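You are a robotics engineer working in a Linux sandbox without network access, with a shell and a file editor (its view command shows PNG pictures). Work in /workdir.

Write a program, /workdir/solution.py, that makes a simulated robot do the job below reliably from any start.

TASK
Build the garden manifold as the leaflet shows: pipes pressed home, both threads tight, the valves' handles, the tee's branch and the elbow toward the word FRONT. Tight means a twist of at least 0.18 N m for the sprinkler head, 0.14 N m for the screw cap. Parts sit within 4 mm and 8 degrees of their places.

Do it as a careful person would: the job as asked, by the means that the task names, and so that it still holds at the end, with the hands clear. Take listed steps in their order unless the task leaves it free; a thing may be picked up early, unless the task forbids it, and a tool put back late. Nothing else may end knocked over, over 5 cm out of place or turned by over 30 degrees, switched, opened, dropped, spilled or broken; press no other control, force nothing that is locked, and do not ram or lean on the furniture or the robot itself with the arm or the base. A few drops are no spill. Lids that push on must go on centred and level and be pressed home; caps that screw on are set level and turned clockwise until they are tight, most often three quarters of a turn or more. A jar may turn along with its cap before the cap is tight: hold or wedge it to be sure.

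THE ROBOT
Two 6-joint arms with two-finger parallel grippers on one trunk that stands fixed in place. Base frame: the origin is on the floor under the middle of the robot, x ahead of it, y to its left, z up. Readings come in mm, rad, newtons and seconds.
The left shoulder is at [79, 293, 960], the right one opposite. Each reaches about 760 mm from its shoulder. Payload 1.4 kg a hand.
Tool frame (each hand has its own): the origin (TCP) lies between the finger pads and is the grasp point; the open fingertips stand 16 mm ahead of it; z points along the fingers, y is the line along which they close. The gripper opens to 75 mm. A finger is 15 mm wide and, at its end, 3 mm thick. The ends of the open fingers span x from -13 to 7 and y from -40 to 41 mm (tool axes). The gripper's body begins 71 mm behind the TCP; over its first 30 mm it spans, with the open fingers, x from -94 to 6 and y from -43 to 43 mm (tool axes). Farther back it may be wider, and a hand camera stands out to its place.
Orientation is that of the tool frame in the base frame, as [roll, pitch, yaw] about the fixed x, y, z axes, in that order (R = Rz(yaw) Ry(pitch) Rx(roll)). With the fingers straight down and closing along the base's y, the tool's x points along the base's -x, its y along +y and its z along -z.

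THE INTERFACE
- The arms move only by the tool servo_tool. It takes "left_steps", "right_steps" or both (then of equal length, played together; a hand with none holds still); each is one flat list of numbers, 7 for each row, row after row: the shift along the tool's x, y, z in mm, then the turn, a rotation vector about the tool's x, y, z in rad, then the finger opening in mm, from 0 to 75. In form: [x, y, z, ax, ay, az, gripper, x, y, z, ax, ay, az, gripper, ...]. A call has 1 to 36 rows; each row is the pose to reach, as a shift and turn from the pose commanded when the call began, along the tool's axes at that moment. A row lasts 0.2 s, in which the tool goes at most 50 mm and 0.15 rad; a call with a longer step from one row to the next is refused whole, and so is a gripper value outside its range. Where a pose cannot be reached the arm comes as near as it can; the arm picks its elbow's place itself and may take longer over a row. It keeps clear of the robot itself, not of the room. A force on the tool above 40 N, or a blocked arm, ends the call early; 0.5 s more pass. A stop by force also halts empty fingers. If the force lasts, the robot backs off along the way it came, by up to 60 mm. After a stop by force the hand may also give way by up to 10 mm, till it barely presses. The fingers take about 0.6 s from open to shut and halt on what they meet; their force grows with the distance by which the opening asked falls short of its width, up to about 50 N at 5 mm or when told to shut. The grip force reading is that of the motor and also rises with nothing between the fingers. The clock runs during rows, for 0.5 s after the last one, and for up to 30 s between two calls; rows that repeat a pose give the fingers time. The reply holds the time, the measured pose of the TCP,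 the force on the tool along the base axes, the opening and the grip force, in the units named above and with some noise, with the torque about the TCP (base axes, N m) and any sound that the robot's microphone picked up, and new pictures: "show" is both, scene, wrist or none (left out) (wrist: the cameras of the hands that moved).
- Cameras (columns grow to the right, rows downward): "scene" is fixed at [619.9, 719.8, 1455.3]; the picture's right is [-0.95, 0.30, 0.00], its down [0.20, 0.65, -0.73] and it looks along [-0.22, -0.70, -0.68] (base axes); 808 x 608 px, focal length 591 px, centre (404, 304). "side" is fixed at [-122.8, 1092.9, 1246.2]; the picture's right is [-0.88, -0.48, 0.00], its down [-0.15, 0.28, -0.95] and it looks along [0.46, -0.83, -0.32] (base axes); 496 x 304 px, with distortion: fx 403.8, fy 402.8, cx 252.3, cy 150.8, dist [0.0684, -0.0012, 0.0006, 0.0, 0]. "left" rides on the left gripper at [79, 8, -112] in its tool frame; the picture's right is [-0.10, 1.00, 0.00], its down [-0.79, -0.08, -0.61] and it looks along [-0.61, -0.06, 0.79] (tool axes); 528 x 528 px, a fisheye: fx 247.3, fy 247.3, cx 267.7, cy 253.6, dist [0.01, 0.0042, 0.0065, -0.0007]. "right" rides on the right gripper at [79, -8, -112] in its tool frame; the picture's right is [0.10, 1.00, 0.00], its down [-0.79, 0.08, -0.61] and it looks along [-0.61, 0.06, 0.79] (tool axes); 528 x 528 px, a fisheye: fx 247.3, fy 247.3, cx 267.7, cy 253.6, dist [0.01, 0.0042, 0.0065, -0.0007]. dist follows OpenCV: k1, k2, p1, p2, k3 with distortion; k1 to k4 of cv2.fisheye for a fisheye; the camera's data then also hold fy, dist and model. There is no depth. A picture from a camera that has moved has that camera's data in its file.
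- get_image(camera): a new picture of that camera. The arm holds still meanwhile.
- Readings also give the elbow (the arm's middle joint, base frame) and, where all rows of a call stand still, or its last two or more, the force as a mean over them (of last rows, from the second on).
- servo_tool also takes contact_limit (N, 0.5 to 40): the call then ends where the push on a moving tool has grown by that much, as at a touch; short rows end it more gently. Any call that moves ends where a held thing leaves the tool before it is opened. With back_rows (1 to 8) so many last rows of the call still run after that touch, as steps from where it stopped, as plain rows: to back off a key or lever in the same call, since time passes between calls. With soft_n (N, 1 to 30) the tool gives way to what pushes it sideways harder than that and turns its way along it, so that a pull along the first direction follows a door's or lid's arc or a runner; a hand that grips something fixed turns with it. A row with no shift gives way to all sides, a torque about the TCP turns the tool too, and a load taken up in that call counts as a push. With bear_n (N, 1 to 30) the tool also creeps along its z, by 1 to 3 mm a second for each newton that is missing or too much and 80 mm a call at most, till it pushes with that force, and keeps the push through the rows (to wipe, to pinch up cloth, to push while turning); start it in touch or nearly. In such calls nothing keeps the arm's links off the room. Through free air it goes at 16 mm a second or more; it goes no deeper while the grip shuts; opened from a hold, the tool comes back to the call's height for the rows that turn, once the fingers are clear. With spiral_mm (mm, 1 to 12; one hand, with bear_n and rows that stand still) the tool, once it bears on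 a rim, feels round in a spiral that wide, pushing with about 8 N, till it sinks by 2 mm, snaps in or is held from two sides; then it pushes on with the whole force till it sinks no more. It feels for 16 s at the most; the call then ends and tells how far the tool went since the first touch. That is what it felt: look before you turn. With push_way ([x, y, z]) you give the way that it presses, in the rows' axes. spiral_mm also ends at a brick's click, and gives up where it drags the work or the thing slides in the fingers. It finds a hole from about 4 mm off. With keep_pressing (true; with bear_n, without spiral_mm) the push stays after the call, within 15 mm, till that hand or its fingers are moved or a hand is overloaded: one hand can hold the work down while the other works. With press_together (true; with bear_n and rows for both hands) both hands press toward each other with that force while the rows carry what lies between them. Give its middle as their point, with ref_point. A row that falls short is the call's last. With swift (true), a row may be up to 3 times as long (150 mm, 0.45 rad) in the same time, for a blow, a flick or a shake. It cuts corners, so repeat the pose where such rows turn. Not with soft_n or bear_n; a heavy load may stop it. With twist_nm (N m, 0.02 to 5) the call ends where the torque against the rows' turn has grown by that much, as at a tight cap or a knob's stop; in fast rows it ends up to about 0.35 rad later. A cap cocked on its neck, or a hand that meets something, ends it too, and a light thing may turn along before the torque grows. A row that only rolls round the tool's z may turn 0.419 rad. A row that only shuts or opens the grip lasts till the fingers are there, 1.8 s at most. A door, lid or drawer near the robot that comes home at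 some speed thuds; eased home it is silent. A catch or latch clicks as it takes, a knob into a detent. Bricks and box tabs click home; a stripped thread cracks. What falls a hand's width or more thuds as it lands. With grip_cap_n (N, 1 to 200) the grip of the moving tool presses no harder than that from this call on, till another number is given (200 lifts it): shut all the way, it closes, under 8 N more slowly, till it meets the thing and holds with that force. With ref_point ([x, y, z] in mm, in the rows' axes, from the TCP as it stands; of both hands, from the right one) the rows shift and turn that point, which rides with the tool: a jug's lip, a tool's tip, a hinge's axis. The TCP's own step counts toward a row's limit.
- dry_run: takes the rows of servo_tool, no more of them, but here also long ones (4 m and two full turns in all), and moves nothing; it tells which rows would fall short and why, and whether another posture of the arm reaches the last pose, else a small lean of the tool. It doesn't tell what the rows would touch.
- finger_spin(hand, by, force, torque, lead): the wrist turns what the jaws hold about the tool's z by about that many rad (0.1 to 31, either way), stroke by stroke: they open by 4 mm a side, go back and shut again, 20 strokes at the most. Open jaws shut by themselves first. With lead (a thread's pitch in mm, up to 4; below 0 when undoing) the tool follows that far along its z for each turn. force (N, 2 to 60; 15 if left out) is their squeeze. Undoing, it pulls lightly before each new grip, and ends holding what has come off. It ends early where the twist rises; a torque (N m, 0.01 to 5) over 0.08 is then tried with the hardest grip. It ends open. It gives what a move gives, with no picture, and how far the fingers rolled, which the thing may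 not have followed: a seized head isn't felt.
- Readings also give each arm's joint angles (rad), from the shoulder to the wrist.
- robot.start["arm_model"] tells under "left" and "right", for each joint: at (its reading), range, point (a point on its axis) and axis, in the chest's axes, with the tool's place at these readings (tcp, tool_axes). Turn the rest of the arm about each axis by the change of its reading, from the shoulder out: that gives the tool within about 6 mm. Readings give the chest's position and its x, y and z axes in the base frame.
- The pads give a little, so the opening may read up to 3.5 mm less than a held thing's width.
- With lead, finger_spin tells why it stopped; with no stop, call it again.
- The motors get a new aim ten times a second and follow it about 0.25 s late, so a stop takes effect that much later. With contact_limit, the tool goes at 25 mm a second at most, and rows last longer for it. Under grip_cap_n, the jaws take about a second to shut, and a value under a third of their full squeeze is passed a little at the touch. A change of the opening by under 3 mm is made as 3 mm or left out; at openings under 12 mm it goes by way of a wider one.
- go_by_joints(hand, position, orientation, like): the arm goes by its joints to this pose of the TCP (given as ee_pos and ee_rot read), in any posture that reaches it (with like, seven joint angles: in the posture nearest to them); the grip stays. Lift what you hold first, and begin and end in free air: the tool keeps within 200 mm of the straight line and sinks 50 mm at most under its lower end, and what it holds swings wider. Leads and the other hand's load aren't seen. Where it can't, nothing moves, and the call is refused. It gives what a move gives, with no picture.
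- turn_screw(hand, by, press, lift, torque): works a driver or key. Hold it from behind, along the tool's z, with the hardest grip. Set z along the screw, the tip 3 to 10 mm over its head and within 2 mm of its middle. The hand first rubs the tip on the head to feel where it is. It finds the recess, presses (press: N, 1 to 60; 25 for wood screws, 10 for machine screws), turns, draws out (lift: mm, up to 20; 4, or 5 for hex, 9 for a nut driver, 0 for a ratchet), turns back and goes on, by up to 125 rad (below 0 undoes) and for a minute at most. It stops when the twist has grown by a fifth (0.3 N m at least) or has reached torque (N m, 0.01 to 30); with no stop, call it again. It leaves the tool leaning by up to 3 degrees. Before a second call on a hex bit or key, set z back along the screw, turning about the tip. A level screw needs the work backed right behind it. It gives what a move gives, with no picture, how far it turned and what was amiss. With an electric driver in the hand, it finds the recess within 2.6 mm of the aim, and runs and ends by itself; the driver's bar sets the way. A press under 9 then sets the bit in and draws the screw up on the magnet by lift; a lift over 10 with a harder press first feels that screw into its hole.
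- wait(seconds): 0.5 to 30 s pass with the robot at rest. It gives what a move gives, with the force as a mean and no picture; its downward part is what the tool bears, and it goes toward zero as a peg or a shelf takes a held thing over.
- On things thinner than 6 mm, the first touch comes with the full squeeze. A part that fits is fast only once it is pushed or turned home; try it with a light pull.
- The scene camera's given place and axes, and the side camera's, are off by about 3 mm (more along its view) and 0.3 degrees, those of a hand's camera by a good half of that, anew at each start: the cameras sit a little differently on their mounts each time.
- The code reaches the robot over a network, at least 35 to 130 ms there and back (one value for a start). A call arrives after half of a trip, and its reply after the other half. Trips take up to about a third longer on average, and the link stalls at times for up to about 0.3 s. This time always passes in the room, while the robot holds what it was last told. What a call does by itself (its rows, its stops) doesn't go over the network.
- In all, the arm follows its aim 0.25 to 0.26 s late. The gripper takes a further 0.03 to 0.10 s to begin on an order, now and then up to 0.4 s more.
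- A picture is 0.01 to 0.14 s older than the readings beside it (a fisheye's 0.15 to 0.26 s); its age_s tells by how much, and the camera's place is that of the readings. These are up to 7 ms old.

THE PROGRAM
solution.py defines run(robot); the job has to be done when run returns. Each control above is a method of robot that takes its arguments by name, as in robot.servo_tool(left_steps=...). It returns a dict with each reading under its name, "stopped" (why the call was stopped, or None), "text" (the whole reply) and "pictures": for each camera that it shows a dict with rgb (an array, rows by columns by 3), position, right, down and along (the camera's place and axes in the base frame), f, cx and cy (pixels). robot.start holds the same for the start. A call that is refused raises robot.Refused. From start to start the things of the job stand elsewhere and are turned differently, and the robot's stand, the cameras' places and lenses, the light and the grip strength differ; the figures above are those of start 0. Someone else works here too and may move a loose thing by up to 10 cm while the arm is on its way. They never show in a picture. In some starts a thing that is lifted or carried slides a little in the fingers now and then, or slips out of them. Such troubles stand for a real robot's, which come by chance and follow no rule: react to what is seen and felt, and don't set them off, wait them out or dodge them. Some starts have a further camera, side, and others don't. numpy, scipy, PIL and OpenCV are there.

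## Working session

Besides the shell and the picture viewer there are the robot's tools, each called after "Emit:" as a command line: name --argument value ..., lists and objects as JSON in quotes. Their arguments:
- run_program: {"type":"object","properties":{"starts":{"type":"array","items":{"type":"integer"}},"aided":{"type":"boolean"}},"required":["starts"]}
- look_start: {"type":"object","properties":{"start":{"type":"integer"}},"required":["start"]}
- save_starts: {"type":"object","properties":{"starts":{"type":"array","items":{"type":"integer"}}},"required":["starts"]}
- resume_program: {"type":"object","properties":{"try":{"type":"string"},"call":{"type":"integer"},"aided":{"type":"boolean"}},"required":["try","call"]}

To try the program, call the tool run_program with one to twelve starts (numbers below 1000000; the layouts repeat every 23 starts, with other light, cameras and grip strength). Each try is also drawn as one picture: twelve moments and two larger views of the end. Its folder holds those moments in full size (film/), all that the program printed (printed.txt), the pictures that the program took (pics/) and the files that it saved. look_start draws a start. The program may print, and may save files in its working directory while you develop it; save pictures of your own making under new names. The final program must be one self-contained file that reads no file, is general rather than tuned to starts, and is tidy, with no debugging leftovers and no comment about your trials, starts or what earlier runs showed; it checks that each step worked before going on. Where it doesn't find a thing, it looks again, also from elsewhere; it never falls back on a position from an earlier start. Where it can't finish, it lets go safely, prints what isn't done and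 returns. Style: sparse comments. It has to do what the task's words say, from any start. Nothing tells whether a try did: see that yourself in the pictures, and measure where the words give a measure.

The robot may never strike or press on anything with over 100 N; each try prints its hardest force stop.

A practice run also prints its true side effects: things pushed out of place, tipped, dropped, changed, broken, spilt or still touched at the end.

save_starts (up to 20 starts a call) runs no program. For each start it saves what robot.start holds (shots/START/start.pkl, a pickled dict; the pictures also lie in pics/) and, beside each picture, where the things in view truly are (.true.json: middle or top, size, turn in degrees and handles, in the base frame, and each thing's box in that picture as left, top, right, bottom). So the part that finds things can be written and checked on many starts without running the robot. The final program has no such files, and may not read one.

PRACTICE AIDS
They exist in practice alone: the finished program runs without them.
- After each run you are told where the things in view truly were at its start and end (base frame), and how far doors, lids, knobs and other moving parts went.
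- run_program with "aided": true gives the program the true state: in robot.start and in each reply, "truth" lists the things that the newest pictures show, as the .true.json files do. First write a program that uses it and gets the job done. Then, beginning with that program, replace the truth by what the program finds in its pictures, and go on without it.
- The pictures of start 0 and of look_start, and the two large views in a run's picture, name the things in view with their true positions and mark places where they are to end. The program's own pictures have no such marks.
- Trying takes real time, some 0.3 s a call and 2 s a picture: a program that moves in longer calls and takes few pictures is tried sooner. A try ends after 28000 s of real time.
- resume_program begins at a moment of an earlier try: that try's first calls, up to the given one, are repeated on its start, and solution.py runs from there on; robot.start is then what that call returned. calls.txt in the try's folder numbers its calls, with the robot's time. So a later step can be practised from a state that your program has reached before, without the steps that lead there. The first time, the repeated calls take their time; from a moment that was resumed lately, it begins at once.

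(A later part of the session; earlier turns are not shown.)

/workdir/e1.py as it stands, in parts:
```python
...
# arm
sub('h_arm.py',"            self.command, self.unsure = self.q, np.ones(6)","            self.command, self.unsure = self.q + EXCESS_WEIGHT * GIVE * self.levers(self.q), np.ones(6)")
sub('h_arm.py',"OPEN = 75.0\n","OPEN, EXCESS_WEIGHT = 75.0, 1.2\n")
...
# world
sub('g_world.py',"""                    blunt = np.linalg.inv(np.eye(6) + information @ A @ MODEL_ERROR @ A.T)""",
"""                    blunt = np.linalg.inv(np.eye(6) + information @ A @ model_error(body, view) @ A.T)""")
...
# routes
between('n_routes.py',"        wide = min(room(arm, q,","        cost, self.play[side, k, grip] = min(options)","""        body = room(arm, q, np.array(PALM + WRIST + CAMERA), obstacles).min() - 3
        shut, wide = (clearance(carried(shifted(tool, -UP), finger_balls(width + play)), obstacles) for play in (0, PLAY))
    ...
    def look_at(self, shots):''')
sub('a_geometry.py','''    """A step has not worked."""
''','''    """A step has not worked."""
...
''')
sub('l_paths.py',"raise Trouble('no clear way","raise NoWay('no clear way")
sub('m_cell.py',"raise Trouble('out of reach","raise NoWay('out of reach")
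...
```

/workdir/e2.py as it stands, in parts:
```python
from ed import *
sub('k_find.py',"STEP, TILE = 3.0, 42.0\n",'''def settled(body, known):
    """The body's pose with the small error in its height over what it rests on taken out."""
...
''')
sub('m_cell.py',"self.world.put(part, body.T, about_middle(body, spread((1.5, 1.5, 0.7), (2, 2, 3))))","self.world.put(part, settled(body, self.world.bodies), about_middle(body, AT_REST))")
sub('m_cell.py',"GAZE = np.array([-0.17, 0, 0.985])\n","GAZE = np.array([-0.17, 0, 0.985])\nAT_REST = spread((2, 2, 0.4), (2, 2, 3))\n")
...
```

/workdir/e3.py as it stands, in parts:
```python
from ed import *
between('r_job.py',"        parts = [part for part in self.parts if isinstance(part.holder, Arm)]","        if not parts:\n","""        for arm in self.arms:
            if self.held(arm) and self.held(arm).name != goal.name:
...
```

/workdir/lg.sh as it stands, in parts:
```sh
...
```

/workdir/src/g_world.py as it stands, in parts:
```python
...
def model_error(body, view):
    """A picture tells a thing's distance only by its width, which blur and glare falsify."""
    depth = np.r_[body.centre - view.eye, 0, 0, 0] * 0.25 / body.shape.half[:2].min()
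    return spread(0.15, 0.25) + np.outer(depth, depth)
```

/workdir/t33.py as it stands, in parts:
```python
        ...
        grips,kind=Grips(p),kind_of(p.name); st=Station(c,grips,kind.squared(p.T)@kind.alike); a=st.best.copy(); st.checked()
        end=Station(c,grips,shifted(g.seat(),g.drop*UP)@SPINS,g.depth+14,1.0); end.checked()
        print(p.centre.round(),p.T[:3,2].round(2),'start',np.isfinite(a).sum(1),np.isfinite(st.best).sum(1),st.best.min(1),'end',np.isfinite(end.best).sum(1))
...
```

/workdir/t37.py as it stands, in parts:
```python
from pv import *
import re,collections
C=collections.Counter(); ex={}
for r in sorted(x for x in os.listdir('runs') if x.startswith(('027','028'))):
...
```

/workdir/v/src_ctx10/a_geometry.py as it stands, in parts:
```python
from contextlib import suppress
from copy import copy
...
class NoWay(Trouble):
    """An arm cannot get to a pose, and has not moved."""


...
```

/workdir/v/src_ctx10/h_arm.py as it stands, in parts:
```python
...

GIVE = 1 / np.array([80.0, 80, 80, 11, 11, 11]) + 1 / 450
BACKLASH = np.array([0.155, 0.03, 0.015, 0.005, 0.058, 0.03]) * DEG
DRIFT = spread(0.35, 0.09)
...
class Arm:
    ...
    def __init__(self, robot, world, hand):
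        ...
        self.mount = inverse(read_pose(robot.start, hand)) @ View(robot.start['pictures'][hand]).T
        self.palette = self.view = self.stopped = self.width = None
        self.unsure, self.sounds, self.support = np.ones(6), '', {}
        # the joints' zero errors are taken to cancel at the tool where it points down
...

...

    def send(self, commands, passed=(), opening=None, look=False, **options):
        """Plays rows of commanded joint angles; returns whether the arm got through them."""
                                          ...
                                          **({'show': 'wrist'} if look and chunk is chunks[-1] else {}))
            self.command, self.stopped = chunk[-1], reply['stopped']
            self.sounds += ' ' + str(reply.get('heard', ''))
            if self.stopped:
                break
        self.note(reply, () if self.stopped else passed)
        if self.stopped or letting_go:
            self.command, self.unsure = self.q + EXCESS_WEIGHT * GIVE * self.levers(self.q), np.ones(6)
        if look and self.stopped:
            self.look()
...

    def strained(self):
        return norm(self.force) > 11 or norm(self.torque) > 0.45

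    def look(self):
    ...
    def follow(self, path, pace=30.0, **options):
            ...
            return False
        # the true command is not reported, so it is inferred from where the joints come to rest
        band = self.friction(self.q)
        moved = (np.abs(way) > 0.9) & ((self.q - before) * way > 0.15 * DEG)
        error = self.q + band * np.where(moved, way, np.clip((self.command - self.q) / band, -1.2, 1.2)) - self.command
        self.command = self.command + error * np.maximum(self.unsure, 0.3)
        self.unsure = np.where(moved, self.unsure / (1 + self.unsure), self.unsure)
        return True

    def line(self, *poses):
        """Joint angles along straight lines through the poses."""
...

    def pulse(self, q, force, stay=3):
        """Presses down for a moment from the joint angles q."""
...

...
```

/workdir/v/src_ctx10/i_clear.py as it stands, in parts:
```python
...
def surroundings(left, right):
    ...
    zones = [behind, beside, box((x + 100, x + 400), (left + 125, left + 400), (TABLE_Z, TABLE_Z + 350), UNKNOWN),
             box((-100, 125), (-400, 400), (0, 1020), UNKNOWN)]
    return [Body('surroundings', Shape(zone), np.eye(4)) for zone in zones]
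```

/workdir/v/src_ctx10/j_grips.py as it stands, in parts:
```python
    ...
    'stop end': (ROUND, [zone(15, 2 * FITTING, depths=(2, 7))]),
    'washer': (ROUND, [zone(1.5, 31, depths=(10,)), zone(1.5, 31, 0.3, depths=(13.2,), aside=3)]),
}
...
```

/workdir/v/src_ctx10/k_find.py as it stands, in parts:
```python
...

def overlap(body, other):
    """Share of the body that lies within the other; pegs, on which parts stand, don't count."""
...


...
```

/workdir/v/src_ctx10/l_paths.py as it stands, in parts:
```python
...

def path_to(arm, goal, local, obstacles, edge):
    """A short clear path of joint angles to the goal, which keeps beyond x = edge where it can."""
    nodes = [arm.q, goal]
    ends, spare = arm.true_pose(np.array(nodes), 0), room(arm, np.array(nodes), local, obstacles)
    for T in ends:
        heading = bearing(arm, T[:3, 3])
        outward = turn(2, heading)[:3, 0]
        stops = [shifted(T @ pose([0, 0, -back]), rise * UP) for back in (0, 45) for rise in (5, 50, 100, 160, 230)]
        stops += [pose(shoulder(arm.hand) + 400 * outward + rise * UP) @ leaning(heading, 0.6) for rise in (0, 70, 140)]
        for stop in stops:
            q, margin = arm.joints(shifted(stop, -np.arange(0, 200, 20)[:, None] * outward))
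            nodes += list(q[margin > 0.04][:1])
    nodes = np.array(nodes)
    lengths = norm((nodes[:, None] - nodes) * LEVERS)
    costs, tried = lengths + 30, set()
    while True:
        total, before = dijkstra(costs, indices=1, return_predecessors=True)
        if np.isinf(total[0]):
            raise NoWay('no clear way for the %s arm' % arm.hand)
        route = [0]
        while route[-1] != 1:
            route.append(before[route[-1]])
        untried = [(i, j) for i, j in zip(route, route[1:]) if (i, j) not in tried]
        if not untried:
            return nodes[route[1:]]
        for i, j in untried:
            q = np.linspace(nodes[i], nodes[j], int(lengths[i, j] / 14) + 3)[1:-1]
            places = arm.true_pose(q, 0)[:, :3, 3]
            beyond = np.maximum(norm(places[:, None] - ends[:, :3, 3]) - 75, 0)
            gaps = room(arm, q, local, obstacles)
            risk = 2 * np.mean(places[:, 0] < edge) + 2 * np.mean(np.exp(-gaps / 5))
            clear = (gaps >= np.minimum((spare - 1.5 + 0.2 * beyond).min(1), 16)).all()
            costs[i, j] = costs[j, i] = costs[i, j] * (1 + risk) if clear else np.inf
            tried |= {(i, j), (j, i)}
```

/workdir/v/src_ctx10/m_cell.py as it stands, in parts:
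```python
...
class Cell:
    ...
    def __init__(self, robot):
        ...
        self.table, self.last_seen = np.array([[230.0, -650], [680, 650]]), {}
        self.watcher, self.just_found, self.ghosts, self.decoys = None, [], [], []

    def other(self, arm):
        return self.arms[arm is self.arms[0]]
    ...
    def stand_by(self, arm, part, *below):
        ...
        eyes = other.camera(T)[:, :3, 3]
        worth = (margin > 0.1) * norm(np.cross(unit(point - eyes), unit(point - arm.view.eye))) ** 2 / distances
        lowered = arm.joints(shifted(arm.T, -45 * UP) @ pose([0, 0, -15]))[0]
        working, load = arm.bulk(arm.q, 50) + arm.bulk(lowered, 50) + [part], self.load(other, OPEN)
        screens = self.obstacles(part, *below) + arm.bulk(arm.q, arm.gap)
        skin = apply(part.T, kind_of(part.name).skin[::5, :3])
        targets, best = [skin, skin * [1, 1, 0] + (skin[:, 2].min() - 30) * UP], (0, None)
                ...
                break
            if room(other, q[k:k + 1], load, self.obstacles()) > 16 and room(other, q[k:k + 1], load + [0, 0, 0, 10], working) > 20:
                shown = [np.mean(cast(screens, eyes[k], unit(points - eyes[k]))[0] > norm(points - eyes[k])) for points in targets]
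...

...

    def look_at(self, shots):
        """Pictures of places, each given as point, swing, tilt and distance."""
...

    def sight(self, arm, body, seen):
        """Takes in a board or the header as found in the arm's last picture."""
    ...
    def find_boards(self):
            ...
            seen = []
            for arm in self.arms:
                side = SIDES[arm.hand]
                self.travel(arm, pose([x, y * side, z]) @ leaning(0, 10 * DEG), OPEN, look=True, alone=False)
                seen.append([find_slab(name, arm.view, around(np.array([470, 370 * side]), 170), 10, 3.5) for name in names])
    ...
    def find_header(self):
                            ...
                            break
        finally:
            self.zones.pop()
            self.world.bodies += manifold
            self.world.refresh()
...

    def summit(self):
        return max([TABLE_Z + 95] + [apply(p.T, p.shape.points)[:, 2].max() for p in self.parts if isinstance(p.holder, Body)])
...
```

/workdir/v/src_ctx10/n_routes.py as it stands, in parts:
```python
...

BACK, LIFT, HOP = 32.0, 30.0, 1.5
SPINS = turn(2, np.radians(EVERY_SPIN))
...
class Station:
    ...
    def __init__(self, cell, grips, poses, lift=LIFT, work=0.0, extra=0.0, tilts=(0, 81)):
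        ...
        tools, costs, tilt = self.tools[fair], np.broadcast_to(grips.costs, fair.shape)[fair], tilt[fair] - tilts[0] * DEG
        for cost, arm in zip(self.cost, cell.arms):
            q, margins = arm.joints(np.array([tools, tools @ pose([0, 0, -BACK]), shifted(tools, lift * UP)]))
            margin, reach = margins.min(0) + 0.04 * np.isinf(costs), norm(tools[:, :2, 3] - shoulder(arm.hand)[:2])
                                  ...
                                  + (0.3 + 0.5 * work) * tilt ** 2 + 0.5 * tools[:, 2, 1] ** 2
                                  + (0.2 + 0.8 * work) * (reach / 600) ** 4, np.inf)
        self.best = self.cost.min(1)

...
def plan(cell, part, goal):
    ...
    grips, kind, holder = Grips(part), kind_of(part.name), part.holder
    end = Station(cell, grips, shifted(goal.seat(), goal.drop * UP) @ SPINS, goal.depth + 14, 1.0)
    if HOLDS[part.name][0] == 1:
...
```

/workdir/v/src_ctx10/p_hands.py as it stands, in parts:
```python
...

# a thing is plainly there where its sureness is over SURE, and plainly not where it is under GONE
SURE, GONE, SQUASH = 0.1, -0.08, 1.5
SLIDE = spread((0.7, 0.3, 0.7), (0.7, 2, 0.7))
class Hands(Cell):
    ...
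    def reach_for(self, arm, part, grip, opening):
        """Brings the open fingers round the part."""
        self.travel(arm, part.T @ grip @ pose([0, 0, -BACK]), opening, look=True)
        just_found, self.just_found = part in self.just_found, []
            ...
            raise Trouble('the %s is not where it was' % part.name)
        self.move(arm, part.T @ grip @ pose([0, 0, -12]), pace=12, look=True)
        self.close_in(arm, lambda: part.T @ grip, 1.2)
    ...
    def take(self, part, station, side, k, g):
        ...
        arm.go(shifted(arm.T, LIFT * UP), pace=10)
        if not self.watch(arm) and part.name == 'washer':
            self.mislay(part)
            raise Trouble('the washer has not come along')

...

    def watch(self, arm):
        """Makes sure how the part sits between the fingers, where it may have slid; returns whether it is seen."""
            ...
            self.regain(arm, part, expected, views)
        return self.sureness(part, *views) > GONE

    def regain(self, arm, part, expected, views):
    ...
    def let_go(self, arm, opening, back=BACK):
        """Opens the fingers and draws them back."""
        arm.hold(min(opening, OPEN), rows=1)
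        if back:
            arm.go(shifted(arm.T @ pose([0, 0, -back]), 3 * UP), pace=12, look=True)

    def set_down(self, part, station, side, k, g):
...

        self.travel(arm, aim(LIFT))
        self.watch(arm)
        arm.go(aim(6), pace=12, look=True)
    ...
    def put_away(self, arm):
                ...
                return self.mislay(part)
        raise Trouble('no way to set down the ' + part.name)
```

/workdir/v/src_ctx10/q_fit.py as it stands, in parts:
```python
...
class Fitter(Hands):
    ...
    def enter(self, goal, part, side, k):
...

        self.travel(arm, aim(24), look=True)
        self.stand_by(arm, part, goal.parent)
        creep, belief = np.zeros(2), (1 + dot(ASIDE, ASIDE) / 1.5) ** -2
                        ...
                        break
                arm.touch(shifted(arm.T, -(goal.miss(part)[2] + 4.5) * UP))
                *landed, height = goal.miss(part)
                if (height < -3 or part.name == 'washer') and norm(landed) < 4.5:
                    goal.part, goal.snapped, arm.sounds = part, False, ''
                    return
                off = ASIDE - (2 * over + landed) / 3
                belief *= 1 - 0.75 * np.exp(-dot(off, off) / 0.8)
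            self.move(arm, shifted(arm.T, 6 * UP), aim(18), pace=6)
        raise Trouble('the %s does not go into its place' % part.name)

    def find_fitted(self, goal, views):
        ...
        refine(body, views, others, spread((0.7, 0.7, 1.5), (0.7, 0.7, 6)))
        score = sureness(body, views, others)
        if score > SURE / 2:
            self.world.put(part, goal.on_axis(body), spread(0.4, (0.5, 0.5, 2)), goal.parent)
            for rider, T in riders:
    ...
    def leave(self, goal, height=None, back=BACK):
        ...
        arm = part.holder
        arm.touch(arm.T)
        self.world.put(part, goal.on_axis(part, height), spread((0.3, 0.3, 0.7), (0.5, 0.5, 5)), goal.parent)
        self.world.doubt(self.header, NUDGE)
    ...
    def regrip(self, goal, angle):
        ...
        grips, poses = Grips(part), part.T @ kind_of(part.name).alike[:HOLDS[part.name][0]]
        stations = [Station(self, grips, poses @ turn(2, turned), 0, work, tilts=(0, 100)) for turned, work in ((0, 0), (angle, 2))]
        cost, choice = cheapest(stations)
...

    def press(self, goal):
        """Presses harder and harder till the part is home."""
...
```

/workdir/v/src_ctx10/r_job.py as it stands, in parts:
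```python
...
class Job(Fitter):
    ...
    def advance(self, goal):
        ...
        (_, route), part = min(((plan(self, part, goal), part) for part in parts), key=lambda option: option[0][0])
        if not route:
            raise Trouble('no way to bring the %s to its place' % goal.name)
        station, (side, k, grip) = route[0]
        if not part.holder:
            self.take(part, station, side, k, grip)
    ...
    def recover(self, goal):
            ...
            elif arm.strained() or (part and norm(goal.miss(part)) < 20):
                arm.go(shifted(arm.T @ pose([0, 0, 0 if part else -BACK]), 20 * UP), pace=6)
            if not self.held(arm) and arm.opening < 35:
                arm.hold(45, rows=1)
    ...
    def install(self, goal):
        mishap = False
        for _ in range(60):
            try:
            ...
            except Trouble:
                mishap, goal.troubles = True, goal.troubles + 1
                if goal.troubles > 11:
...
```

```bash
cd /workdir && export OMP_NUM_THREADS=1 OPENBLAS_NUM_THREADS=1; python - <<'E'
from ed import *
sub('a_geometry.py','from contextlib import suppress','import re\nfrom contextlib import suppress')
sub('a_geometry.py','"""An arm cannot get to a pose, and has not moved."""','"""An arm cannot get to a pose."""')
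# ---- arm
sub('h_arm.py','''            self.command, self.stopped = chunk[-1], reply['stopped']
            self.sounds += ' ' + str(reply.get('heard', ''))
            if self.stopped:
                break
        self.note(reply, () if self.stopped else passed)
        if self.stopped or letting_go:
            self.command, self.unsure = self.q + EXCESS_WEIGHT * GIVE * self.levers(self.q), np.ones(6)
''','''            self.command, self.stopped, self.leant = chunk[-1], reply['stopped'], 'leant on' in reply['text']
            self.sounds += ' ' + str(reply.get('heard', ''))
            short = any(float(mm) > 2 for mm in re.findall(r'short by ([\\d.]+) mm', reply['text']))
            if self.stopped or short:
                break
        self.note(reply, () if self.stopped else passed)
        if self.stopped or short or letting_go:
            self.command, self.unsure = self.q + EXCESS_WEIGHT * GIVE * self.levers(self.q), np.ones(6)
        if short and not self.stopped:
            raise NoWay('the %s arm has fallen short' % self.hand)
''')
sub('h_arm.py','''        return norm(self.force) > 11 or norm(self.torque) > 0.45
''','''        return norm(self.force) > 11 or norm(self.torque) > 0.45 or self.leant
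''')
sub('h_arm.py','''        self.palette = self.view = self.stopped = self.width = None
''','''        self.palette = self.view = self.stopped = self.leant = self.width = None
        self.force = self.torque = np.zeros(3)
''')
sub('h_arm.py','''        # the true command is not reported, so it is inferred from where the joints come to rest
        band = self.friction(self.q)
        moved = (np.abs(way) > 0.9) & ((self.q - before) * way > 0.15 * DEG)
        error = self.q + band * np.where(moved, way, np.clip((self.command - self.q) / band, -1.2, 1.2)) - self.command
        self.command = self.command + error * np.maximum(self.unsure, 0.3)
        self.unsure = np.where(moved, self.unsure / (1 + self.unsure), self.unsure)
        return True
''','''        # the true command is not reported, so it is inferred from where the joints come to rest
        if norm(self.force) < 5:
            band = self.friction(self.q)
            moved = (np.abs(way) > 0.9) & ((self.q - before) * way > 0.15 * DEG)
            error = self.q + band * np.where(moved, way, np.clip((self.command - self.q) / band, -1.2, 1.2)) - self.command
            self.command = self.command + error * np.maximum(self.unsure, 0.3)
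            self.unsure = np.where(moved, self.unsure / (1 + self.unsure), self.unsure)
        return True
''')
sub('h_arm.py','''    def pulse(self, q, force, stay=3):''','''    def relax(self):
        """Takes back any push, so that the hand does not spring when it lets go."""
        self.touch(self.T)
        for _ in range(3):
            if norm(self.force) > 6:
                self.command, self.unsure = self.q + self.lead(self.q, -0.6 * self.force), np.ones(6)
                self.touch(self.T)

    def pulse(self, q, force, stay=3):''')
sub('g_world.py','''* 0.25 / body.shape.half[:2].min()''','''* (0.8 if body.name == 'washer' else 0.25) / body.shape.half[:2].min()''')
sub('g_world.py','which blur and glare falsify.','which blur, glare and a squeeze falsify.')
sub('i_clear.py','''             box((-100, 125), (-400, 400), (0, 1020), UNKNOWN)]''','''             box((-100, 125), (-400, 400), (0, 1020), UNKNOWN), box((-100, 80), (-70, 70), (0, 1500), UNKNOWN)]''')
sub('k_find.py','''def overlap(body, other):''','''def missing(body, views, known):
    """Whether the pictures plainly show that the body is not there."""
    total, length = evidence(body, views, [other for other in known if other is not body])
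    return total < 0.05 * length - 8


def overlap(body, other):''')
# ---- grips
sub('j_grips.py','''    'washer': (ROUND, [zone(1.5, 31, depths=(10,)), zone(1.5, 31, 0.3, depths=(13.2,), aside=3)]),''',
'''    'washer': (ROUND, [zone(1.5, 31, depths=(10,)), zone(1.5, 31, 0.1, depths=(10.5,), aside=3),
                       zone(1.5, 31, 2.0, depths=(13.2,), aside=3)]),''')
# ---- paths
between('l_paths.py','def path_to(',None,'''def path_to(arm, goal, local, obstacles, edge):
    """A short clear path of joint angles to the goal, which keeps beyond x = edge where it can."""
    nodes = [arm.q, goal]
    for T in arm.true_pose(np.array(nodes), 0):
        heading = bearing(arm, T[:3, 3])
        outward = turn(2, heading)[:3, 0]
        stops = [shifted(T @ pose([0, 0, -back]), rise * UP) for back in (0, 45) for rise in (5, 50, 100, 160, 230)]
        stops += [pose(shoulder(arm.hand) + 400 * outward + rise * UP) @ leaning(heading, 0.6) for rise in (0, 70, 140)]
        for stop in stops:
            q, margin = arm.joints(shifted(stop, -np.arange(0, 200, 20)[:, None] * outward))
            nodes += list(q[margin > 0.04][:1])
    for wanted in (16, 7, 3):
        path = shortest_path(arm, np.array(nodes), local, obstacles, edge, wanted)
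        if path is not None:
            return path
        strays = np.repeat(nodes[:2], 60, 0) + np.random.default_rng(wanted).normal(size=(120, 6)) * 6 * wanted ** 0.7 / LEVERS
        strays = strays[(arm.joints(arm.true_pose(strays, 0))[1] > 0.04)]
        nodes += list(strays[np.argsort(-room(arm, strays, local, obstacles), kind='stable')[:24]])
    raise NoWay('no clear way for the %s arm' % arm.hand)


def shortest_path(arm, nodes, local, obstacles, edge, wanted):
    """From the first node to the second; near its ends the path may be as tight as they are."""
    ends, spare = arm.true_pose(nodes[:2], 0)[:, :3, 3], room(arm, nodes[:2], local, obstacles)
    lengths = norm((nodes[:, None] - nodes) * LEVERS)
    costs, tried = lengths + 30, set()
    blocked = room(arm, nodes, local, obstacles) < min(wanted, spare.min() - 1.5)
    costs[blocked] = costs[:, blocked] = np.inf
    while len(tried) < 800:
        total, before = dijkstra(costs, indices=1, return_predecessors=True)
        if np.isinf(total[0]):
            return None
        route = [0]
        while route[-1] != 1:
            route.append(before[route[-1]])
        untried = [(i, j) for i, j in zip(route, route[1:]) if (i, j) not in tried]
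        if not untried:
            return nodes[route[1:]]
        for i, j in untried:
            q = np.linspace(nodes[i], nodes[j], int(lengths[i, j] / 14) + 3)[1:]
            places = arm.true_pose(q, 0)[:, :3, 3]
            beyond = np.maximum(norm(places[:, None] - ends) - 75, 0)
            gaps = room(arm, q, local, obstacles)
            risk = 2 * np.mean(places[:, 0] < edge) + 2 * np.mean(np.exp(-np.maximum(gaps, -10) / 5))
            clear = (gaps >= np.minimum((spare - 1.5 + 0.2 * beyond).min(1), wanted)).all()
            costs[i, j] = costs[j, i] = costs[i, j] * (1 + risk) if clear else np.inf
            tried |= {(i, j), (j, i)}
''')
# ---- cell
sub('m_cell.py','''        self.watcher, self.just_found, self.ghosts, self.decoys = None, [], [], []
''','''        self.watcher, self.just_found, self.ghosts, self.decoys = None, [], [], []
        self.trying, self.failed = [], []
''')
sub('m_cell.py','''        worth = (margin > 0.1) * norm(np.cross(unit(point - eyes), unit(point - arm.view.eye))) ** 2 / distances
''','''        worth = (margin > 0.1) * norm(np.cross(unit(point - eyes), unit(point - arm.view.eye))) ** 2 / distances
        if part.name == 'washer':
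            worth *= 0.1 + np.abs(unit(point - eyes)[:, 2])
''')
sub('m_cell.py','''        working, load = arm.bulk(arm.q, 50) + arm.bulk(lowered, 50) + [part], self.load(other, OPEN)
''','''        working, load = arm.bulk(arm.q, 50) + arm.bulk(lowered, 50) + [part], self.load(other, OPEN)
        wide = load + [0, 0, 0, 10 + 3 * len(self.failed)]
''')
sub('m_cell.py','load + [0, 0, 0, 10], working)','wide, working)')
between('m_cell.py','''            for arm in self.arms:
                for swing in (0.5, 0.2, 0.8):''','        finally:\n            self.zones.pop()\n            self.world.bodies += manifold','''            for arm in self.arms:
                any(self.spy_header(arm, area, swing) for swing in (0.5, 0.2, 0.8))
''')
sub('m_cell.py','''    def summit(self):''','''    def spy_header(self, arm, area, swing):
        T = self.lookout(arm, np.r_[area.mean(0), TABLE_Z], swing * SIDES[arm.hand], 0.3, 340)
        if T is None or not self.try_view(arm, T):
            return False
        seen = find_slab('header', arm.view, area, 5, 1.5)
        if seen.sureness < 0.35 or (self.header in self.world.bodies and seen.T[:3, 0] @ self.header.T[:3, 0] < 0):
            return False
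        self.sight(arm, self.header, seen)
        self.spots = self.spots or self.free_spots(arm.view)
        return True

    def summit(self):''')
between('m_cell.py','    def look_at(self, shots):','    def sight(','''    def try_view(self, arm, T, alone=True):
        with suppress(NoWay):
            self.travel(arm, T, None if self.held(arm) else OPEN, look=True, alone=alone)
            return True

    def look_at(self, shots):
        """Pictures of places, each given as point, swing, tilt and distance."""
        taken = []
        for point, *how in shots:
            for arm in sorted(self.arms, key=lambda arm: norm(point - shoulder(arm.hand))):
                T = self.lookout(arm, point, *how)
                if T is not None and self.try_view(arm, T, point[1] * SIDES[arm.hand] < 150):
                    base = min((b for b in self.slabs.values() if b in self.world.bodies), key=lambda b: norm(b.centre - point))
                    taken.append((arm.view, base, inverse(base.T)))
                    break
        return [view.moved(base.T @ then) for view, base, then in taken]

''')
# ---- routes
sub('n_routes.py','''                                  + (0.2 + 0.8 * work) * (reach / 600) ** 4, np.inf)
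''','''                                  + (0.2 + 0.8 * work) * (reach / 600) ** 4 + edge_on, np.inf)
            for T in (T for failed, T in cell.failed if failed is arm):
                cost[fair] += np.exp(-(norm(tools[:, :3, 3] - T[:3, 3]) / 25) ** 2 - ((tools - T)[:, :3, :3] ** 2).sum((1, 2)) / 0.2)
''')
sub('n_routes.py','''        for cost, arm in zip(self.cost, cell.arms):
''','''        edge_on = 2.5 * np.maximum(tilt - 0.45, 0) ** 2 * (grips.part.name == 'washer')
        for cost, arm in zip(self.cost, cell.arms):
''')
sub('n_routes.py','BACK, LIFT, HOP = 32.0, 30.0, 1.5','BACK, LIFT, HOVER, HOP = 32.0, 30.0, 20.0, 1.5')
sub('n_routes.py','goal.depth + 14, 1.0)','goal.depth - goal.drop + HOVER, 1.0)')
# ---- hands
sub('p_hands.py','''# a thing is plainly there where its sureness is over SURE, and plainly not where it is under GONE
SURE, GONE, SQUASH = 0.1, -0.08, 1.5''','''# a thing is plainly there where its sureness is over SURE
SURE, SQUASH = 0.1, 1.5''')
between('p_hands.py','''        self.travel(arm, part.T @ grip @ pose([0, 0, -BACK]), opening, look=True)''','''        self.move(arm, part.T @ grip @ pose([0, 0, -12])''','''        self.trying = [(arm, part.T @ grip)]
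        self.travel(arm, part.T @ grip @ pose([0, 0, -BACK]), opening, look=True)
        if missing(part, [arm.view], self.world.bodies):
            if not part.holder:
                self.disown(part)
            raise Trouble('the %s is not where it was' % part.name)
        self.just_found = []
''')
sub('p_hands.py','''    def watch(self, arm):''','''    def disown(self, part):
        """Gives a part up; if it has only just been found, that was some other thing."""
        self.decoys += [copy(part)] * (part in self.just_found)
        self.mislay(part)

    def watch(self, arm):''')
sub('p_hands.py','''        if not self.watch(arm) and part.name == 'washer':
''','''        self.watch(arm)
        if part.name == 'washer' and self.sureness(part, arm.view) < SURE / 2:
''')
sub('p_hands.py','''        return self.sureness(part, *views) > GONE
''','''        return not missing(part, views, self.world.bodies)
''')
sub('p_hands.py','''        """Opens the fingers and draws them back."""
''','''        """Opens the fingers and draws them back."""
        if norm(arm.force) > 6:
            arm.relax()
''')
sub('p_hands.py','''        self.travel(arm, aim(LIFT))
''','''        self.trying = [(arm, aim(0))]
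        self.travel(arm, aim(LIFT))
''')
between('p_hands.py','''        raise Trouble('no way to set down the ' + part.name)''',None,'''        self.lay_down(arm)

    def lay_down(self, arm):
        """Lets go of the part as low over the table as the grip allows, however it comes to lie."""
        part, obstacles, options = self.held(arm), self.in_way_of(arm), []
        local, load = inverse(arm.T) @ part.T, self.load(arm, arm.gap + PLAY)
        for spot, swing, tilt in product(self.spots, (-0.5, 0, 0.5), np.arange(-0.3, 1.4, 0.15)):
            T = leaning(bearing(arm, spot) + swing, tilt)
            T = shifted(T, spot - apply(T @ local, part.shape.centre))
            T = shifted(T, (1 + TABLE_Z - (carried(T, load) @ [0, 0, 1, -1]).min()) * UP)
            q, margin = arm.joints(np.array([T, shifted(T, LIFT * UP), T @ pose([0, 0, -BACK])]))
            body = Body(part.name, part.shape, T @ local)
            if margin.min() > 0.08 and clearance(carried(T, load), obstacles, -np.inf) > 15 and room(arm, q, load, obstacles)[1:].min() > 10:
                options.append((body.centre[2] + 10 * np.exp((self.table[0, 0] + 45 - spot[0]) / 30), T))
        if not options:
            raise Trouble('no way to set down the ' + part.name)
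        T = min(options, key=lambda option: option[0])[1]
        self.travel(arm, shifted(T, LIFT * UP))
        arm.go(shifted(T, 6 * UP), pace=12)
        arm.touch(shifted(T, -2 * UP))
        self.mislay(part)
        self.let_go(arm, arm.gap + PLAY)
''')
E
grep -n "GONE" src/*.py
```

```text
src/q_fit.py:81:        return score > GONE
```

```bash
cd /workdir && export OMP_NUM_THREADS=1 OPENBLAS_NUM_THREADS=1; python - <<'E'
from ed import *
sub('h_arm.py','''GIVE = 1 / np.array([80.0, 80, 80, 11, 11, 11]) + 1 / 450
''','''FLEX = 1 / 450
GIVE = 1 / np.array([80.0, 80, 80, 11, 11, 11]) + FLEX
''')
sub('h_arm.py','''    def send(self, commands''','''    def flex(self, force):
        """How far the readings sink under a downward push while the tool stays."""
        return force * FLEX * norm(jacobian(self.hand, self.q)[2]) ** 2 / 1000

    def send(self, commands''')
sub('q_fit.py','''        self.travel(arm, aim(24), look=True)
''','''        self.trying = [(arm, aim(goal.drop - goal.depth))]
        self.travel(arm, aim(HOVER), look=True)
''')
between('q_fit.py','''                arm.touch(shifted(arm.T, -(goal.miss(part)[2] + 4.5) * UP))''','''                belief *=''','''                arm.touch(shifted(arm.T, -(goal.miss(part)[2] + 4.5) * UP))
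                *landed, height = goal.miss(part)
                if height > -3 and part.name != 'washer':
                    arm.touch(shifted(arm.T, -UP), force=4)
                    height = goal.miss(part)[2] + arm.flex(4)
                if (height < -3 or part.name == 'washer') and norm(goal.miss(part)[:2]) < 4.5:
                    goal.part, goal.snapped, arm.sounds = part, False, ''
                    return
                off = ASIDE - (2 * over + landed) / 3
''')
sub('q_fit.py','''        score = sureness(body, views, others)
        if score > SURE / 2:
''','''        if sureness(body, views, others) > SURE / 2:
''')
sub('q_fit.py','return score > GONE','return not missing(body, views, others)')
sub('q_fit.py','''        arm.touch(arm.T)
''','''        arm.relax()
''')
between('q_fit.py','''        stations = [Station(self, grips, poses @ turn(2, turned)''','''    def press(self, goal):''','''        for share in (1, 0.5, 0.2):
            stations = [Station(self, grips, poses @ turn(2, turned), 0, work, tilts=(0, 100))
                        for turned, work in ((0, 0), (share * angle, 2))]
            cost, choice = cheapest(stations)
            if np.isfinite(cost):
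                self.grab(part, stations[0], *choice)
                part.holder.sounds = ''
                return
        raise Trouble('no way to take hold of the ' + part.name)

    def face_front(self, goal):
        for _ in range(10):
            angle = -goal.askew(goal.part)
            if abs(angle) < 2 * DEG:
                return
            if abs(angle) > 8 * DEG:
                if abs(self.free_turn(goal)) < 7 * DEG:
                    self.regrip(goal, angle)
                angle = self.free_turn(goal) or np.clip(angle, -7 * DEG, 7 * DEG)
            self.turn_part(goal, angle)
            self.review_guided(goal)
        if abs(goal.askew(goal.part)) > 5 * DEG:
            raise Trouble('the %s does not turn to the front' % goal.name)

    def free_turn(self, goal):
        """How far the hand can turn the part toward the front as it holds it."""
        part, arm, angles = goal.part, goal.part.holder, np.linspace(0, -goal.askew(goal.part), 13)
        q, margin = arm.joints(goal.on_axis(part) @ turn(2, angles) @ inverse(part.T) @ arm.T)
        obstacles = [body for body in self.in_way_of(arm) if body is not part]
        gaps = room(arm, q, np.vstack([finger_balls(arm.gap)[ROOTS], PALM, WRIST, CAMERA]), obstacles)
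        free = (margin > min(margin[0] - 0.01, 0.05)) & (gaps > min(gaps[0] - 1, 4))
        return angles[np.cumprod(free).sum() - 1]

''')
sub('r_job.py','''        if not route:
''','''        if not route:
            if part in self.just_found:
                self.disown(part)
''')
sub('r_job.py','''                arm.go(shifted(arm.T @ pose([0, 0, 0 if part else -BACK]), 20 * UP), pace=6)
''','''                with suppress(NoWay):
                    arm.go(shifted(arm.T @ pose([0, 0, 0 if part else -BACK]), 20 * UP), pace=6)
''')
sub('r_job.py','''        mishap = False
        for _ in range(60):''','''        mishap, self.failed = False, []
        for _ in range(60):''')
sub('r_job.py','''                mishap, goal.troubles = True, goal.troubles + 1
''','''                mishap, goal.troubles = True, goal.troubles + 1
                self.failed, self.trying = self.failed + self.trying, []
''')
E
cat >> harness.py <<'E'
_restore=restore
def restore(f,robot=None):
    j=_restore(f,robot)
    for k in ('trying','failed'): j.__dict__.setdefault(k,[])
    for a in j.arms: a.__dict__.setdefault('leant',None)
    return j
E
sed -i 's/goal.depth+14/goal.depth-goal.drop+20/; s/g.depth+14/g.depth-g.drop+20/' t32.py t33.py; cat t24.py; (python t8.py 46,47,48,49,50,51,52,53,54,55,56 1.6 > o1.txt 2>&1 &  python t8.py 57,58,59,60,61,62,63,64,65,66,67,68 1.6 > o2.txt 2>&1; wait); cat o1.txt o2.txt
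```

```text
from t13 import *
for s in map(int,sys.argv[1].split(',')):
    if s not in L: continue
    c,G=built(s,9); p=next(p for p in c.loose() if p.name=='washer'); g=Goal(c.header,'washer',0,G[5]); t=time.time()
    cost,route=plan(c,p,g); print(s,s%23,'%.1f'%cost,describe(c,route),'%.0fs'%(time.time()-t),g.seat()[:3,3].round(),flush=True)
Still running in the background as job /tmp/bash_jobs.1000/37d7d0745f33 (pid 10413).
```

```bash
cd /workdir && cat o1.txt o2.txt
```

```text
0 134s shor 6.4 L16_ L7_ L29_ L59@557; long 2.0 L37 L37@606; adap 2.0 L52 L52@510; blue 3.6 R60 R59@662; red  2.5 R52 R52@610; tee 2.0 R37 R37@566; wash 5.2 L44_ L67@502; spri 3.9 R7 R7 L22 L22@507; stub 1.7 L37 L37@563; stub 2.4 L45 L45@606; hose 3.5 R7 R7 L30 L30@527; elbo 3.1 R53 R52@607; stop 5.7 R8_ R7_ R29_ R59@562
1 70s shor 4.0 L15_ L75@489; blue 3.0 R53 R52@630; red  2.6 R53 R52@567; wash 2.0 L37 L37@455; spri 5.0 R26_ R26_ L33_ L67@451; stub 2.8 L44_ L44@532; hose 3.1 R7 R7 L22 L22@468; elbo 2.7 R39 R37@568y30
2 29s long 2.3 L37 L37@625; blue 1.9 R52 R52@497; red  1.7 R53 R52@451; wash 1.8 R29 R30@552; spri 3.4 R38_ R67@547; stop 5.2 R13_ R14_ R29_ R59@412
3 72s shor inf ; long 1.7 L29 L30@586; adap 3.4 L46_ L67@477; blue 2.7 R53 R52@605; red  2.2 R53 R52@549; wash 4.5 R30_ R52@662; spri 3.7 R7 R7 L14 L14@477; stub 2.1 L44 L45@586; hose 2.3 R45 R45@602; elbo 2.1 R50_ R37@551
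4 43s long 1.7 L29 L30@576; blue 3.1 R53 R52@643; red  2.7 R53 R52@588; wash 2.6 L45 L45@476; spri 3.8 R7 R7 L22 L22@478; stub 2.0 L45 L45@576; hose 2.4 L52 L52@495; elbo 2.8 R46 R45@590y15; stop 2.6 R45_ R44@539
5 27s long 2.6 R60 R59@410; shor 3.3 L32_ L59@494; blue 2.4 R7 R7@414y285; red  2.9 R52 R52@426y330; elbo 2.3 R5 R7@428y315
6 25s adap 2.3 L37_ L52@386; blue 1.9 R53 R52@488; red  1.7 R53 R52@438; wash 1.7 R30 R30@545; spri 5.0 R24_ R26_ L48_ L52@385; hose 1.8 R22 R22@488
7 32s blue 1.9 L52 L52@390; red  2.5 R52 R52@566; spri 1.7 L37 L37@375; stub 2.5 L43_ L44@417; stub 2.7 L30_ L59@460; elbo 2.7 R39 R37@567y30; stop 3.9 R15_ R74@505
8 19s blue 2.5 L60 L59@464; red  3.2 R52 R52@609; tee 1.6 R37 R37@551; spri 2.0 L37 L37@458; stub 2.9 L44_ L44@515; hose 2.0 L45 L45@462; elbo 3.5 R46 R45@606y45; stop 1.8 R37 R37@547
9 22s long 2.0 L37 L37@605; adap 2.2 R45 R45@617; blue 2.2 R52 R52@561; red  2.0 R52 R52@510; wash 3.1 R45 R45@617; spri 2.8 R45 R45@616; stub 1.6 L37 L37@553; stub 3.4 L15_ L75@598; hose 1.8 R37 R37@559; stop 3.5 R14_ R75@462
10 26s shor 3.9 R51_ R37@527; long 2.4 L37 L37@626; adap 2.2 L52 L52@484; blue 2.3 R52 R52@573; red  2.3 R53 R52@526; wash 3.2 R44 R45@624; spri 2.8 R45 R45@623; stub 1.8 L37 L37@572; stub 2.3 R52 R52@486; hose 1.9 R37 R37@570
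11 32s scre 1.6 R22 R22@532; shor 3.9 L29_ L59@588; long 2.5 L44 L45@640; adap 1.9 L45 L45@522; blue 2.9 R52 R52@639; red  2.5 R53 R52@595; tee 1.7 R37 R37@560; wash 5.2 R32_ R59@686; spri 5.4 R16_ R19_ L33_ L67@514; stub 2.1 L45 L45@591; stub 2.9 L52 L52@634; hose 3.2 R52 R52@636; elbo 2.4 R46 R45@592; stop 2.0 R37 R37@556
12 90s shor 3.5 L36_ L52@517; adap 1.7 R37 R37@590; blue 2.0 R52 R52@523; red  1.8 R52 R52@465; wash 2.4 R37 R37@586; spri 2.4 R37 R37@585; stub 3.6 L21_ L67@565; stop 7.2 R51_ R37_ R29_ R59@410
13 47s blue 2.5 L60 L59@481; red  3.0 R53 R52@616; tee 1.7 R38 R37@566; spri 2.0 L37 L37@465; stub 2.9 L43_ L44@546; hose 2.0 L45 L45@478; elbo 4.1 R46 R45@613y45; stop 2.1 R45 R45@561
14 11s long 2.3 L37 L37@626; adap 1.6 L45 L45@490; blue 2.2 R52 R52@573; red  2.0 R53 R52@526; wash 3.2 R44 R45@624; spri 2.8 R45 R45@623; stub 1.8 L37 L37@572; stub 2.1 R52 R52@492; hose 1.9 R37 R37@570
16 139s shor 7.1 L25_ L22_ L29_ L59@580; long 2.5 L44 L45@633; blue 3.0 R52 R52@642; red  2.4 R53 R52@594; wash 8.4 R7 R7 L22 L22@521; spri 4.0 R8 R7 L22 L22@520; stub 2.0 L37 L37@586; stub 2.7 L52 L52@633; hose 3.2 R53 R52@639; elbo 8.7 R20_ R22_ R30_ R59@593y240; stop 1.9 R37 R37@553
17 26s adap 2.6 R7 R7 L7 L7@381; blue 1.8 R53 R52@487; red  1.7 R53 R52@440; wash 1.7 R30 R30@544; spri 1.8 R26 R30@542; stub 3.1 L19_ L67@555
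18 59s scre 6.2 R24_ R45_ R22_ R67@493; long 2.1 L37 L37@605; adap 2.6 R14 R14 L14 L14@493; blue 2.8 R52 R52@623; red  2.3 R52 R52@573; wash 4.9 R31_ R59@674; spri 3.9 R7 R7 L22 L22@489; stub 1.6 L37 L37@557; stub 3.2 L33_ L59@599; hose 3.5 R1 R0 L30 L30@516; elbo 1.9 R46 R45@574; stop 1.6 R37 R37@528
19 75s long 2.1 L37 L37@618; blue 1.8 R53 R52@482; red  1.7 R53 R52@443; wash 1.6 R30 R30@531; spri 1.8 R30 R30@529; stub 4.1 L43_ L44 R22 R22@420; stop 5.0 R6_ R7_ R29_ R59@413
20 78s long 1.6 L29 L30@578; blue 2.5 R52 R52@584; red  2.3 R52 R52@533; wash 4.3 R29_ R52@638; spri 4.9 R16_ R19_ L48_ L52@445; stub 4.6 R37_ R67@491; hose 2.1 R44 R45@581
21 29s shor 2.7 L43_ L44@517; long 1.7 L29 L30@584; blue 1.9 R52 R52@509; red  1.8 R53 R52@464; wash 1.9 R30 R30@562; spri 2.1 R30 R30@560; stub 2.5 R44_ R44@431; stop 2.2 R37_ R52@432
22 20s long 1.9 L30 L30@592; blue 2.3 R52 R52@583; red  1.6 R30 R30@538; wash 3.4 R45 R45@633; spri 3.1 R45 R45@632; stub 2.1 L45 L45@592; hose 2.1 R45 R45@580
```

```bash
cd /workdir && export OMP_NUM_THREADS=1 OPENBLAS_NUM_THREADS=1; cat t13.py | head -20; cat > t40.py <<'E'
from t13 import *
for s in map(int,sys.argv[1].split(',')):
    c,G=built(s,9); p=next(p for p in c.loose() if p.name=='washer'); g=Goal(c.header,'washer',0,G[5]); t=time.time()
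    cost,route=plan(c,p,g); print(s,s%23,'%.1f'%cost,describe(c,route),'%.0fs'%(time.time()-t),g.seat()[:3,3].round(),p.T[:3,2],p.centre.round(1))
    for st,(side,k,gr) in route: print('   ',st.poses[k][:3,2],st.tools[k,gr][:3,2],st.tools[k,gr][:3,1],apply(inverse(st.grips.tools[gr]),p.shape.centre))
E
python t40.py 46,57; cat > t41.py <<'E'
from t13 import *
c,G=built(49,3)
for p in c.loose():
    if p.name=='short pipe':
        grips,kind=Grips(p),kind_of(p.name); st=Station(c,grips,kind.squared(p.T)@kind.alike); a=st.best.copy(); st.checked(); print(p.centre.round(),p.T[:3,2],np.isfinite(a).sum(1),np.isfinite(st.best).sum(1))
print([(b.name,b.centre.round(),b.T[:3,2].round(1)) for b in c.world.bodies if b.centre[1]>150])
E
python t41.py
```

```text
from t8 import *
def built(s,upto=11):
    c=make(s); tops={}; G=[]
    for n,o in LEAFLET[:upto]:
        g=Goal(c.header,n,o,tops.get(o)); p=next(p for p in c.loose() if p.name==n)
        c.world.put(p,g.seat() if n!='sprinkler head' else shifted(g.seat(),4*UP),spread(1,1),g.parent); g.part=p; G.append(g)
        if n!='washer': tops[o]=p,; tops[o]=g
    return c,G
if __name__=='__main__':
  for s in map(int,sys.argv[1].split(',')):
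    if s not in L: continue
    c,G=built(s); part=G[10].part; below=G[10].parent
    holds=Station(c,Grips(below),below.T@kind_of('adaptor').alike,0,tilts=(90,115))
    turns=Station(c,Grips(part),part.T@SPINS,0,0.5)
    t=time.time()
    for ch in zip(*np.nonzero(np.isfinite(holds.cost))): holds.check(*ch)
    for ch in zip(*np.nonzero(np.isfinite(turns.cost))): turns.check(*ch)
    print(s%23,below.T[:3,3].round(),'yaw',round(np.degrees(np.arctan2(c.header.T[1,0],c.header.T[0,0]))),np.isfinite(holds.cost).sum((1,2)),np.isfinite(turns.cost).sum((1,2)),'%.1fs'%(time.time()-t))
    res=[]
    for side,k,g in zip(*np.nonzero(np.isfinite(holds.cost))):
46 0 5.2 L44_ L67@502 0s [564. 218. 897.] [-0.09 -0.47  0.88] [ 427.5 -258.5  737.4]
    [-0.09 -0.47  0.88] [ 0.36 -0.6  -0.72] [0.93 0.28 0.24] [ 3.    0.02 10.51]
    [0. 0. 1.] [ 0.92  0.   -0.38] [0. 1. 0.] [ 3.    0.02 10.51]
57 11 5.2 R32_ R59@686 0s [567. 175. 897.] [-0.11 -0.47  0.88] [ 427.2 -308.3  737.7]
    [-0.11 -0.47  0.88] [ 0.11 -0.53 -0.84] [0.99 0.   0.12] [-0.    0.02 10.01]
    [0. 0. 1.] [ 0.41  0.76 -0.5 ] [-0.88  0.47  0.  ] [-0.    0.02 10.01]
[494. 357. 739.] [-0.9   0.44  0.04] [121   0] [0 0]
[('pipe board', array([477., 337., 732.]), array([0., 0., 1.])), ('long pipe', array([525., 181., 829.]), array([0., 0., 1.])), ('long pipe', array([567., 379., 786.]), array([0., 0., 1.])), ('stub pipe', array([379., 360., 759.]), array([-0.,  0.,  1.])), ('stub pipe', array([415., 299., 759.]), array([-0.,  0.,  1.])), ('stub pipe', array([441., 366., 760.]), array([-0.,  0.,  1.])), ('short pipe', array([494., 357., 739.]), array([-0.9,  0.4,  0. ]))]
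```

```bash
cd /workdir && export OMP_NUM_THREADS=1 OPENBLAS_NUM_THREADS=1; grep -hE ">grab.*washer" runs/028*/out.txt runs/027*/out.txt | cut -c1-140; python - <<'E'
import json,glob
for s in range(23):
    for f in glob.glob(f'/workdir/shots/{s}/pics/*.true.json'):
        t=json.load(open(f)); t=t if isinstance(t,list) else t.get('things',t)
        w=[x for x in t if 'washer' in x['name']]
        if w: print(s,w[0]['centre'],w[0]['tilt'],end='; '); break
E
./lg.sh 028_start80 715 745 "grab|take|pinch|enter|TROUB|set_down" | cut -c1-150 | head -20
```

```text
 >grab #538 t=1185 washer L at(425 -257 737) axis(0.0 -0.0 1.0) tilt44 reach658 grip(-7 0 13) cost0.7 play16
 >grab #615 t=1449 washer R at(326 -356 738) axis(0.0 -0.0 1.0) tilt14 reach270 grip(-3 0 11) cost0.2 play16
 >grab #472 t=1142 washer L at(373 -204 738) axis(0.0 0.0 1.0) tilt30 reach589 grip(-4 0 14) cost0.4 play16
 >grab #713 t=1706 washer R at(423 -307 738) axis(0.0 -0.0 1.0) tilt7 reach364 grip(1 0 15) cost0.1 play16
 >grab #729 t=1760 washer R at(420 -308 737) axis(-0.0 0.0 1.0) tilt7 reach361 grip(1 0 15) cost0.1 play16
 >grab #742 t=1804 washer L at(395 3 720) axis(-0.0 0.0 1.0) tilt22 reach445 grip(-2 0 15) cost0.5 play16
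 >grab #771 t=1952 washer R at(419 -308 737) axis(-0.0 0.0 1.0) tilt7 reach360 grip(1 0 15) cost0.1 play16
 >grab #787 t=2009 washer R at(420 -308 737) axis(0.0 0.0 1.0) tilt7 reach361 grip(1 0 15) cost0.1 play16
 >grab #800 t=2052 washer L at(397 0 720) axis(-0.0 0.0 1.0) tilt22 reach448 grip(-2 0 15) cost0.5 play16
 >grab #820 t=2148 washer R at(420 -308 737) axis(0.0 0.0 1.0) tilt7 reach361 grip(1 0 15) cost0.1 play16
 >grab #834 t=2198 washer R at(419 -307 737) axis(0.0 0.0 1.0) tilt7 reach360 grip(1 0 15) cost0.1 play16
 >grab #848 t=2247 washer L at(417 -305 737) axis(0.0 0.0 1.0) tilt53 reach693 grip(-9 0 12) cost1.3 play16
 >grab #449 t=1080 washer R at(375 -357 738) axis(0.0 -0.0 1.0) tilt44 reach313 grip(-7 0 13) cost0.4 play16
 >grab #464 t=1128 washer R at(376 -357 737) axis(0.0 0.0 1.0) tilt44 reach314 grip(-7 0 13) cost0.4 play16
 >grab #445 t=1038 washer L at(375 -306 737) axis(0.0 0.0 1.0) tilt53 reach674 grip(-9 0 12) cost1.0 play16
   >grab #471 t=1099 washer L at(491 180 903) axis(0.0 0.0 1.0) tilt14 reach444 grip(-3 0 11) cost0.2 play16
 >grab #780 t=1700 washer L at(425 -256 737) axis(0.0 0.0 1.0) tilt44 reach658 grip(-7 0 9) cost0.7 play16
 >grab #798 t=1755 washer L at(428 -256 735) axis(-0.0 -0.1 1.0) tilt47 reach659 grip(-8 0 8) cost1.0 play16
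 >grab #816 t=1811 washer L at(424 -252 736) axis(0.0 -0.4 0.9) tilt42 reach655 grip(-10 0 11) cost0.9 play16
 >grab #834 t=1866 washer L at(426 -246 737) axis(0.0 -0.1 1.0) tilt45 reach651 grip(-8 0 8) cost0.8 play16
 >grab #843 t=1908 washer L at(425 -250 736) axis(0.0 -0.1 1.0) tilt41 reach653 grip(-7 0 9) cost0.9 play16
 >grab #469 t=1204 washer R at(327 -356 737) axis(-0.0 0.0 1.0) tilt8 reach271 grip(-1 0 11) cost0.2 play16
 >grab #414 t=949 washer L at(374 -204 738) axis(0.0 0.0 1.0) tilt31 reach588 grip(-5 0 10) cost0.5 play16
 >grab #608 t=1423 washer R at(375 -357 738) axis(0.0 -0.0 1.0) tilt44 reach314 grip(-7 0 9) cost0.5 play16
 >grab #624 t=1465 washer R at(375 -358 738) axis(0.0 0.0 1.0) tilt44 reach314 grip(-7 0 9) cost0.5 play16
0 [427.0, -256.0, 738.0] 0; 1 [377.0, -256.0, 738.0] 0; 2 [327.0, -406.0, 738.0] 0; 3 [377.0, -306.0, 738.0] 0; 4 [427.0, -256.0, 738.0] 0; 5 [327.0, -356.0, 738.0] 0; 6 [327.0, -356.0, 738.0] 0; 7 [327.0, -205.0, 738.0] 0; 8 [377.0, -206.0, 738.0] 0; 9 [377.0, -356.0, 738.0] 0; 10 [377.0, -356.0, 738.0] 0; 11 [427.0, -306.0, 738.0] 0; 12 [327.0, -356.0, 738.0] 0; 13 [377.0, -206.0, 738.0] 0; 14 [377.0, -356.0, 738.0] 0; 15 [327.0, -256.0, 738.0] 0; 16 [427.0, -306.0, 738.0] 0; 17 [331.0, -351.0, 738.0] 0; 18 [427.0, -306.0, 738.0] 0; 19 [327.0, -406.0, 738.0] 0; 20 [377.0, -306.0, 738.0] 0; 21 [327.0, -356.0, 738.0] 0; 22 [377.0, -306.0, 738.0] 0; 719r pinch<grasp g29.0 F(-2 0 1) Tz-0.03
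720r pinch<grasp g29.0 F(-1 -0 0) Tz0.04
721r _go2<take g29.0 F(-0 1 -0) Tz0.00
722r watch<take g29.0 F(0 -1 -1) Tz-0.03 hand(2.0 -0.2 12.8) s8 T(0.8 2.7 -31.3) t0 y-90.0
>grab #729 t=1760 washer R at(420 -308 737) axis(-0.0 0.0 1.0) tilt7 reach361 grip(1 0 15) cost0.1 play16
733r pinch<grasp g29.0 F(-1 0 1) Tz-0.03
734r pinch<grasp g29.0 F(-0 1 1) Tz0.02
735r _go2<take g29.0 F(-1 0 -0) Tz0.02
736r watch<take g29.0 F(1 0 -1) Tz0.01 hand(4.7 0.4 14.6) s10 T(3.4 1.6 -27.4) t0 y-89.0
>set_down #736 t=1788 washer R at(397 -0 720) axis(0.0 0.0 1.0) tilt9 reach453 grip(2 -0 17) cost0.3 play16
737r travel<set_down g29.0 F(0 0 0) Tz-0.04
738r watch<set_down g29.0 F(-0 0 0) Tz-0.05 hand(4.8 0.4 14.7) s0 T(24.3 -305.5 -14.4) t0 y-89.0
739r _go2<set_down g29.0 F(-1 0 1) Tz-0.03 hand(5.7 0.6 16.1) s3 T(25.5 -304.8 11.7) t0 y-89.0
740r touch<set_down g29.0 F(1 0 3) Tz0.00
741r let_go<set_down g44.9 F(2 0 2) Tz-0.02
>grab #742 t=1804 washer L at(395 3 720) axis(-0.0 0.0 1.0) tilt22 reach445 grip(-2 0 15) cost0.5 play16
!!TROUBLE reach_for 744 the washer is not where it was
```

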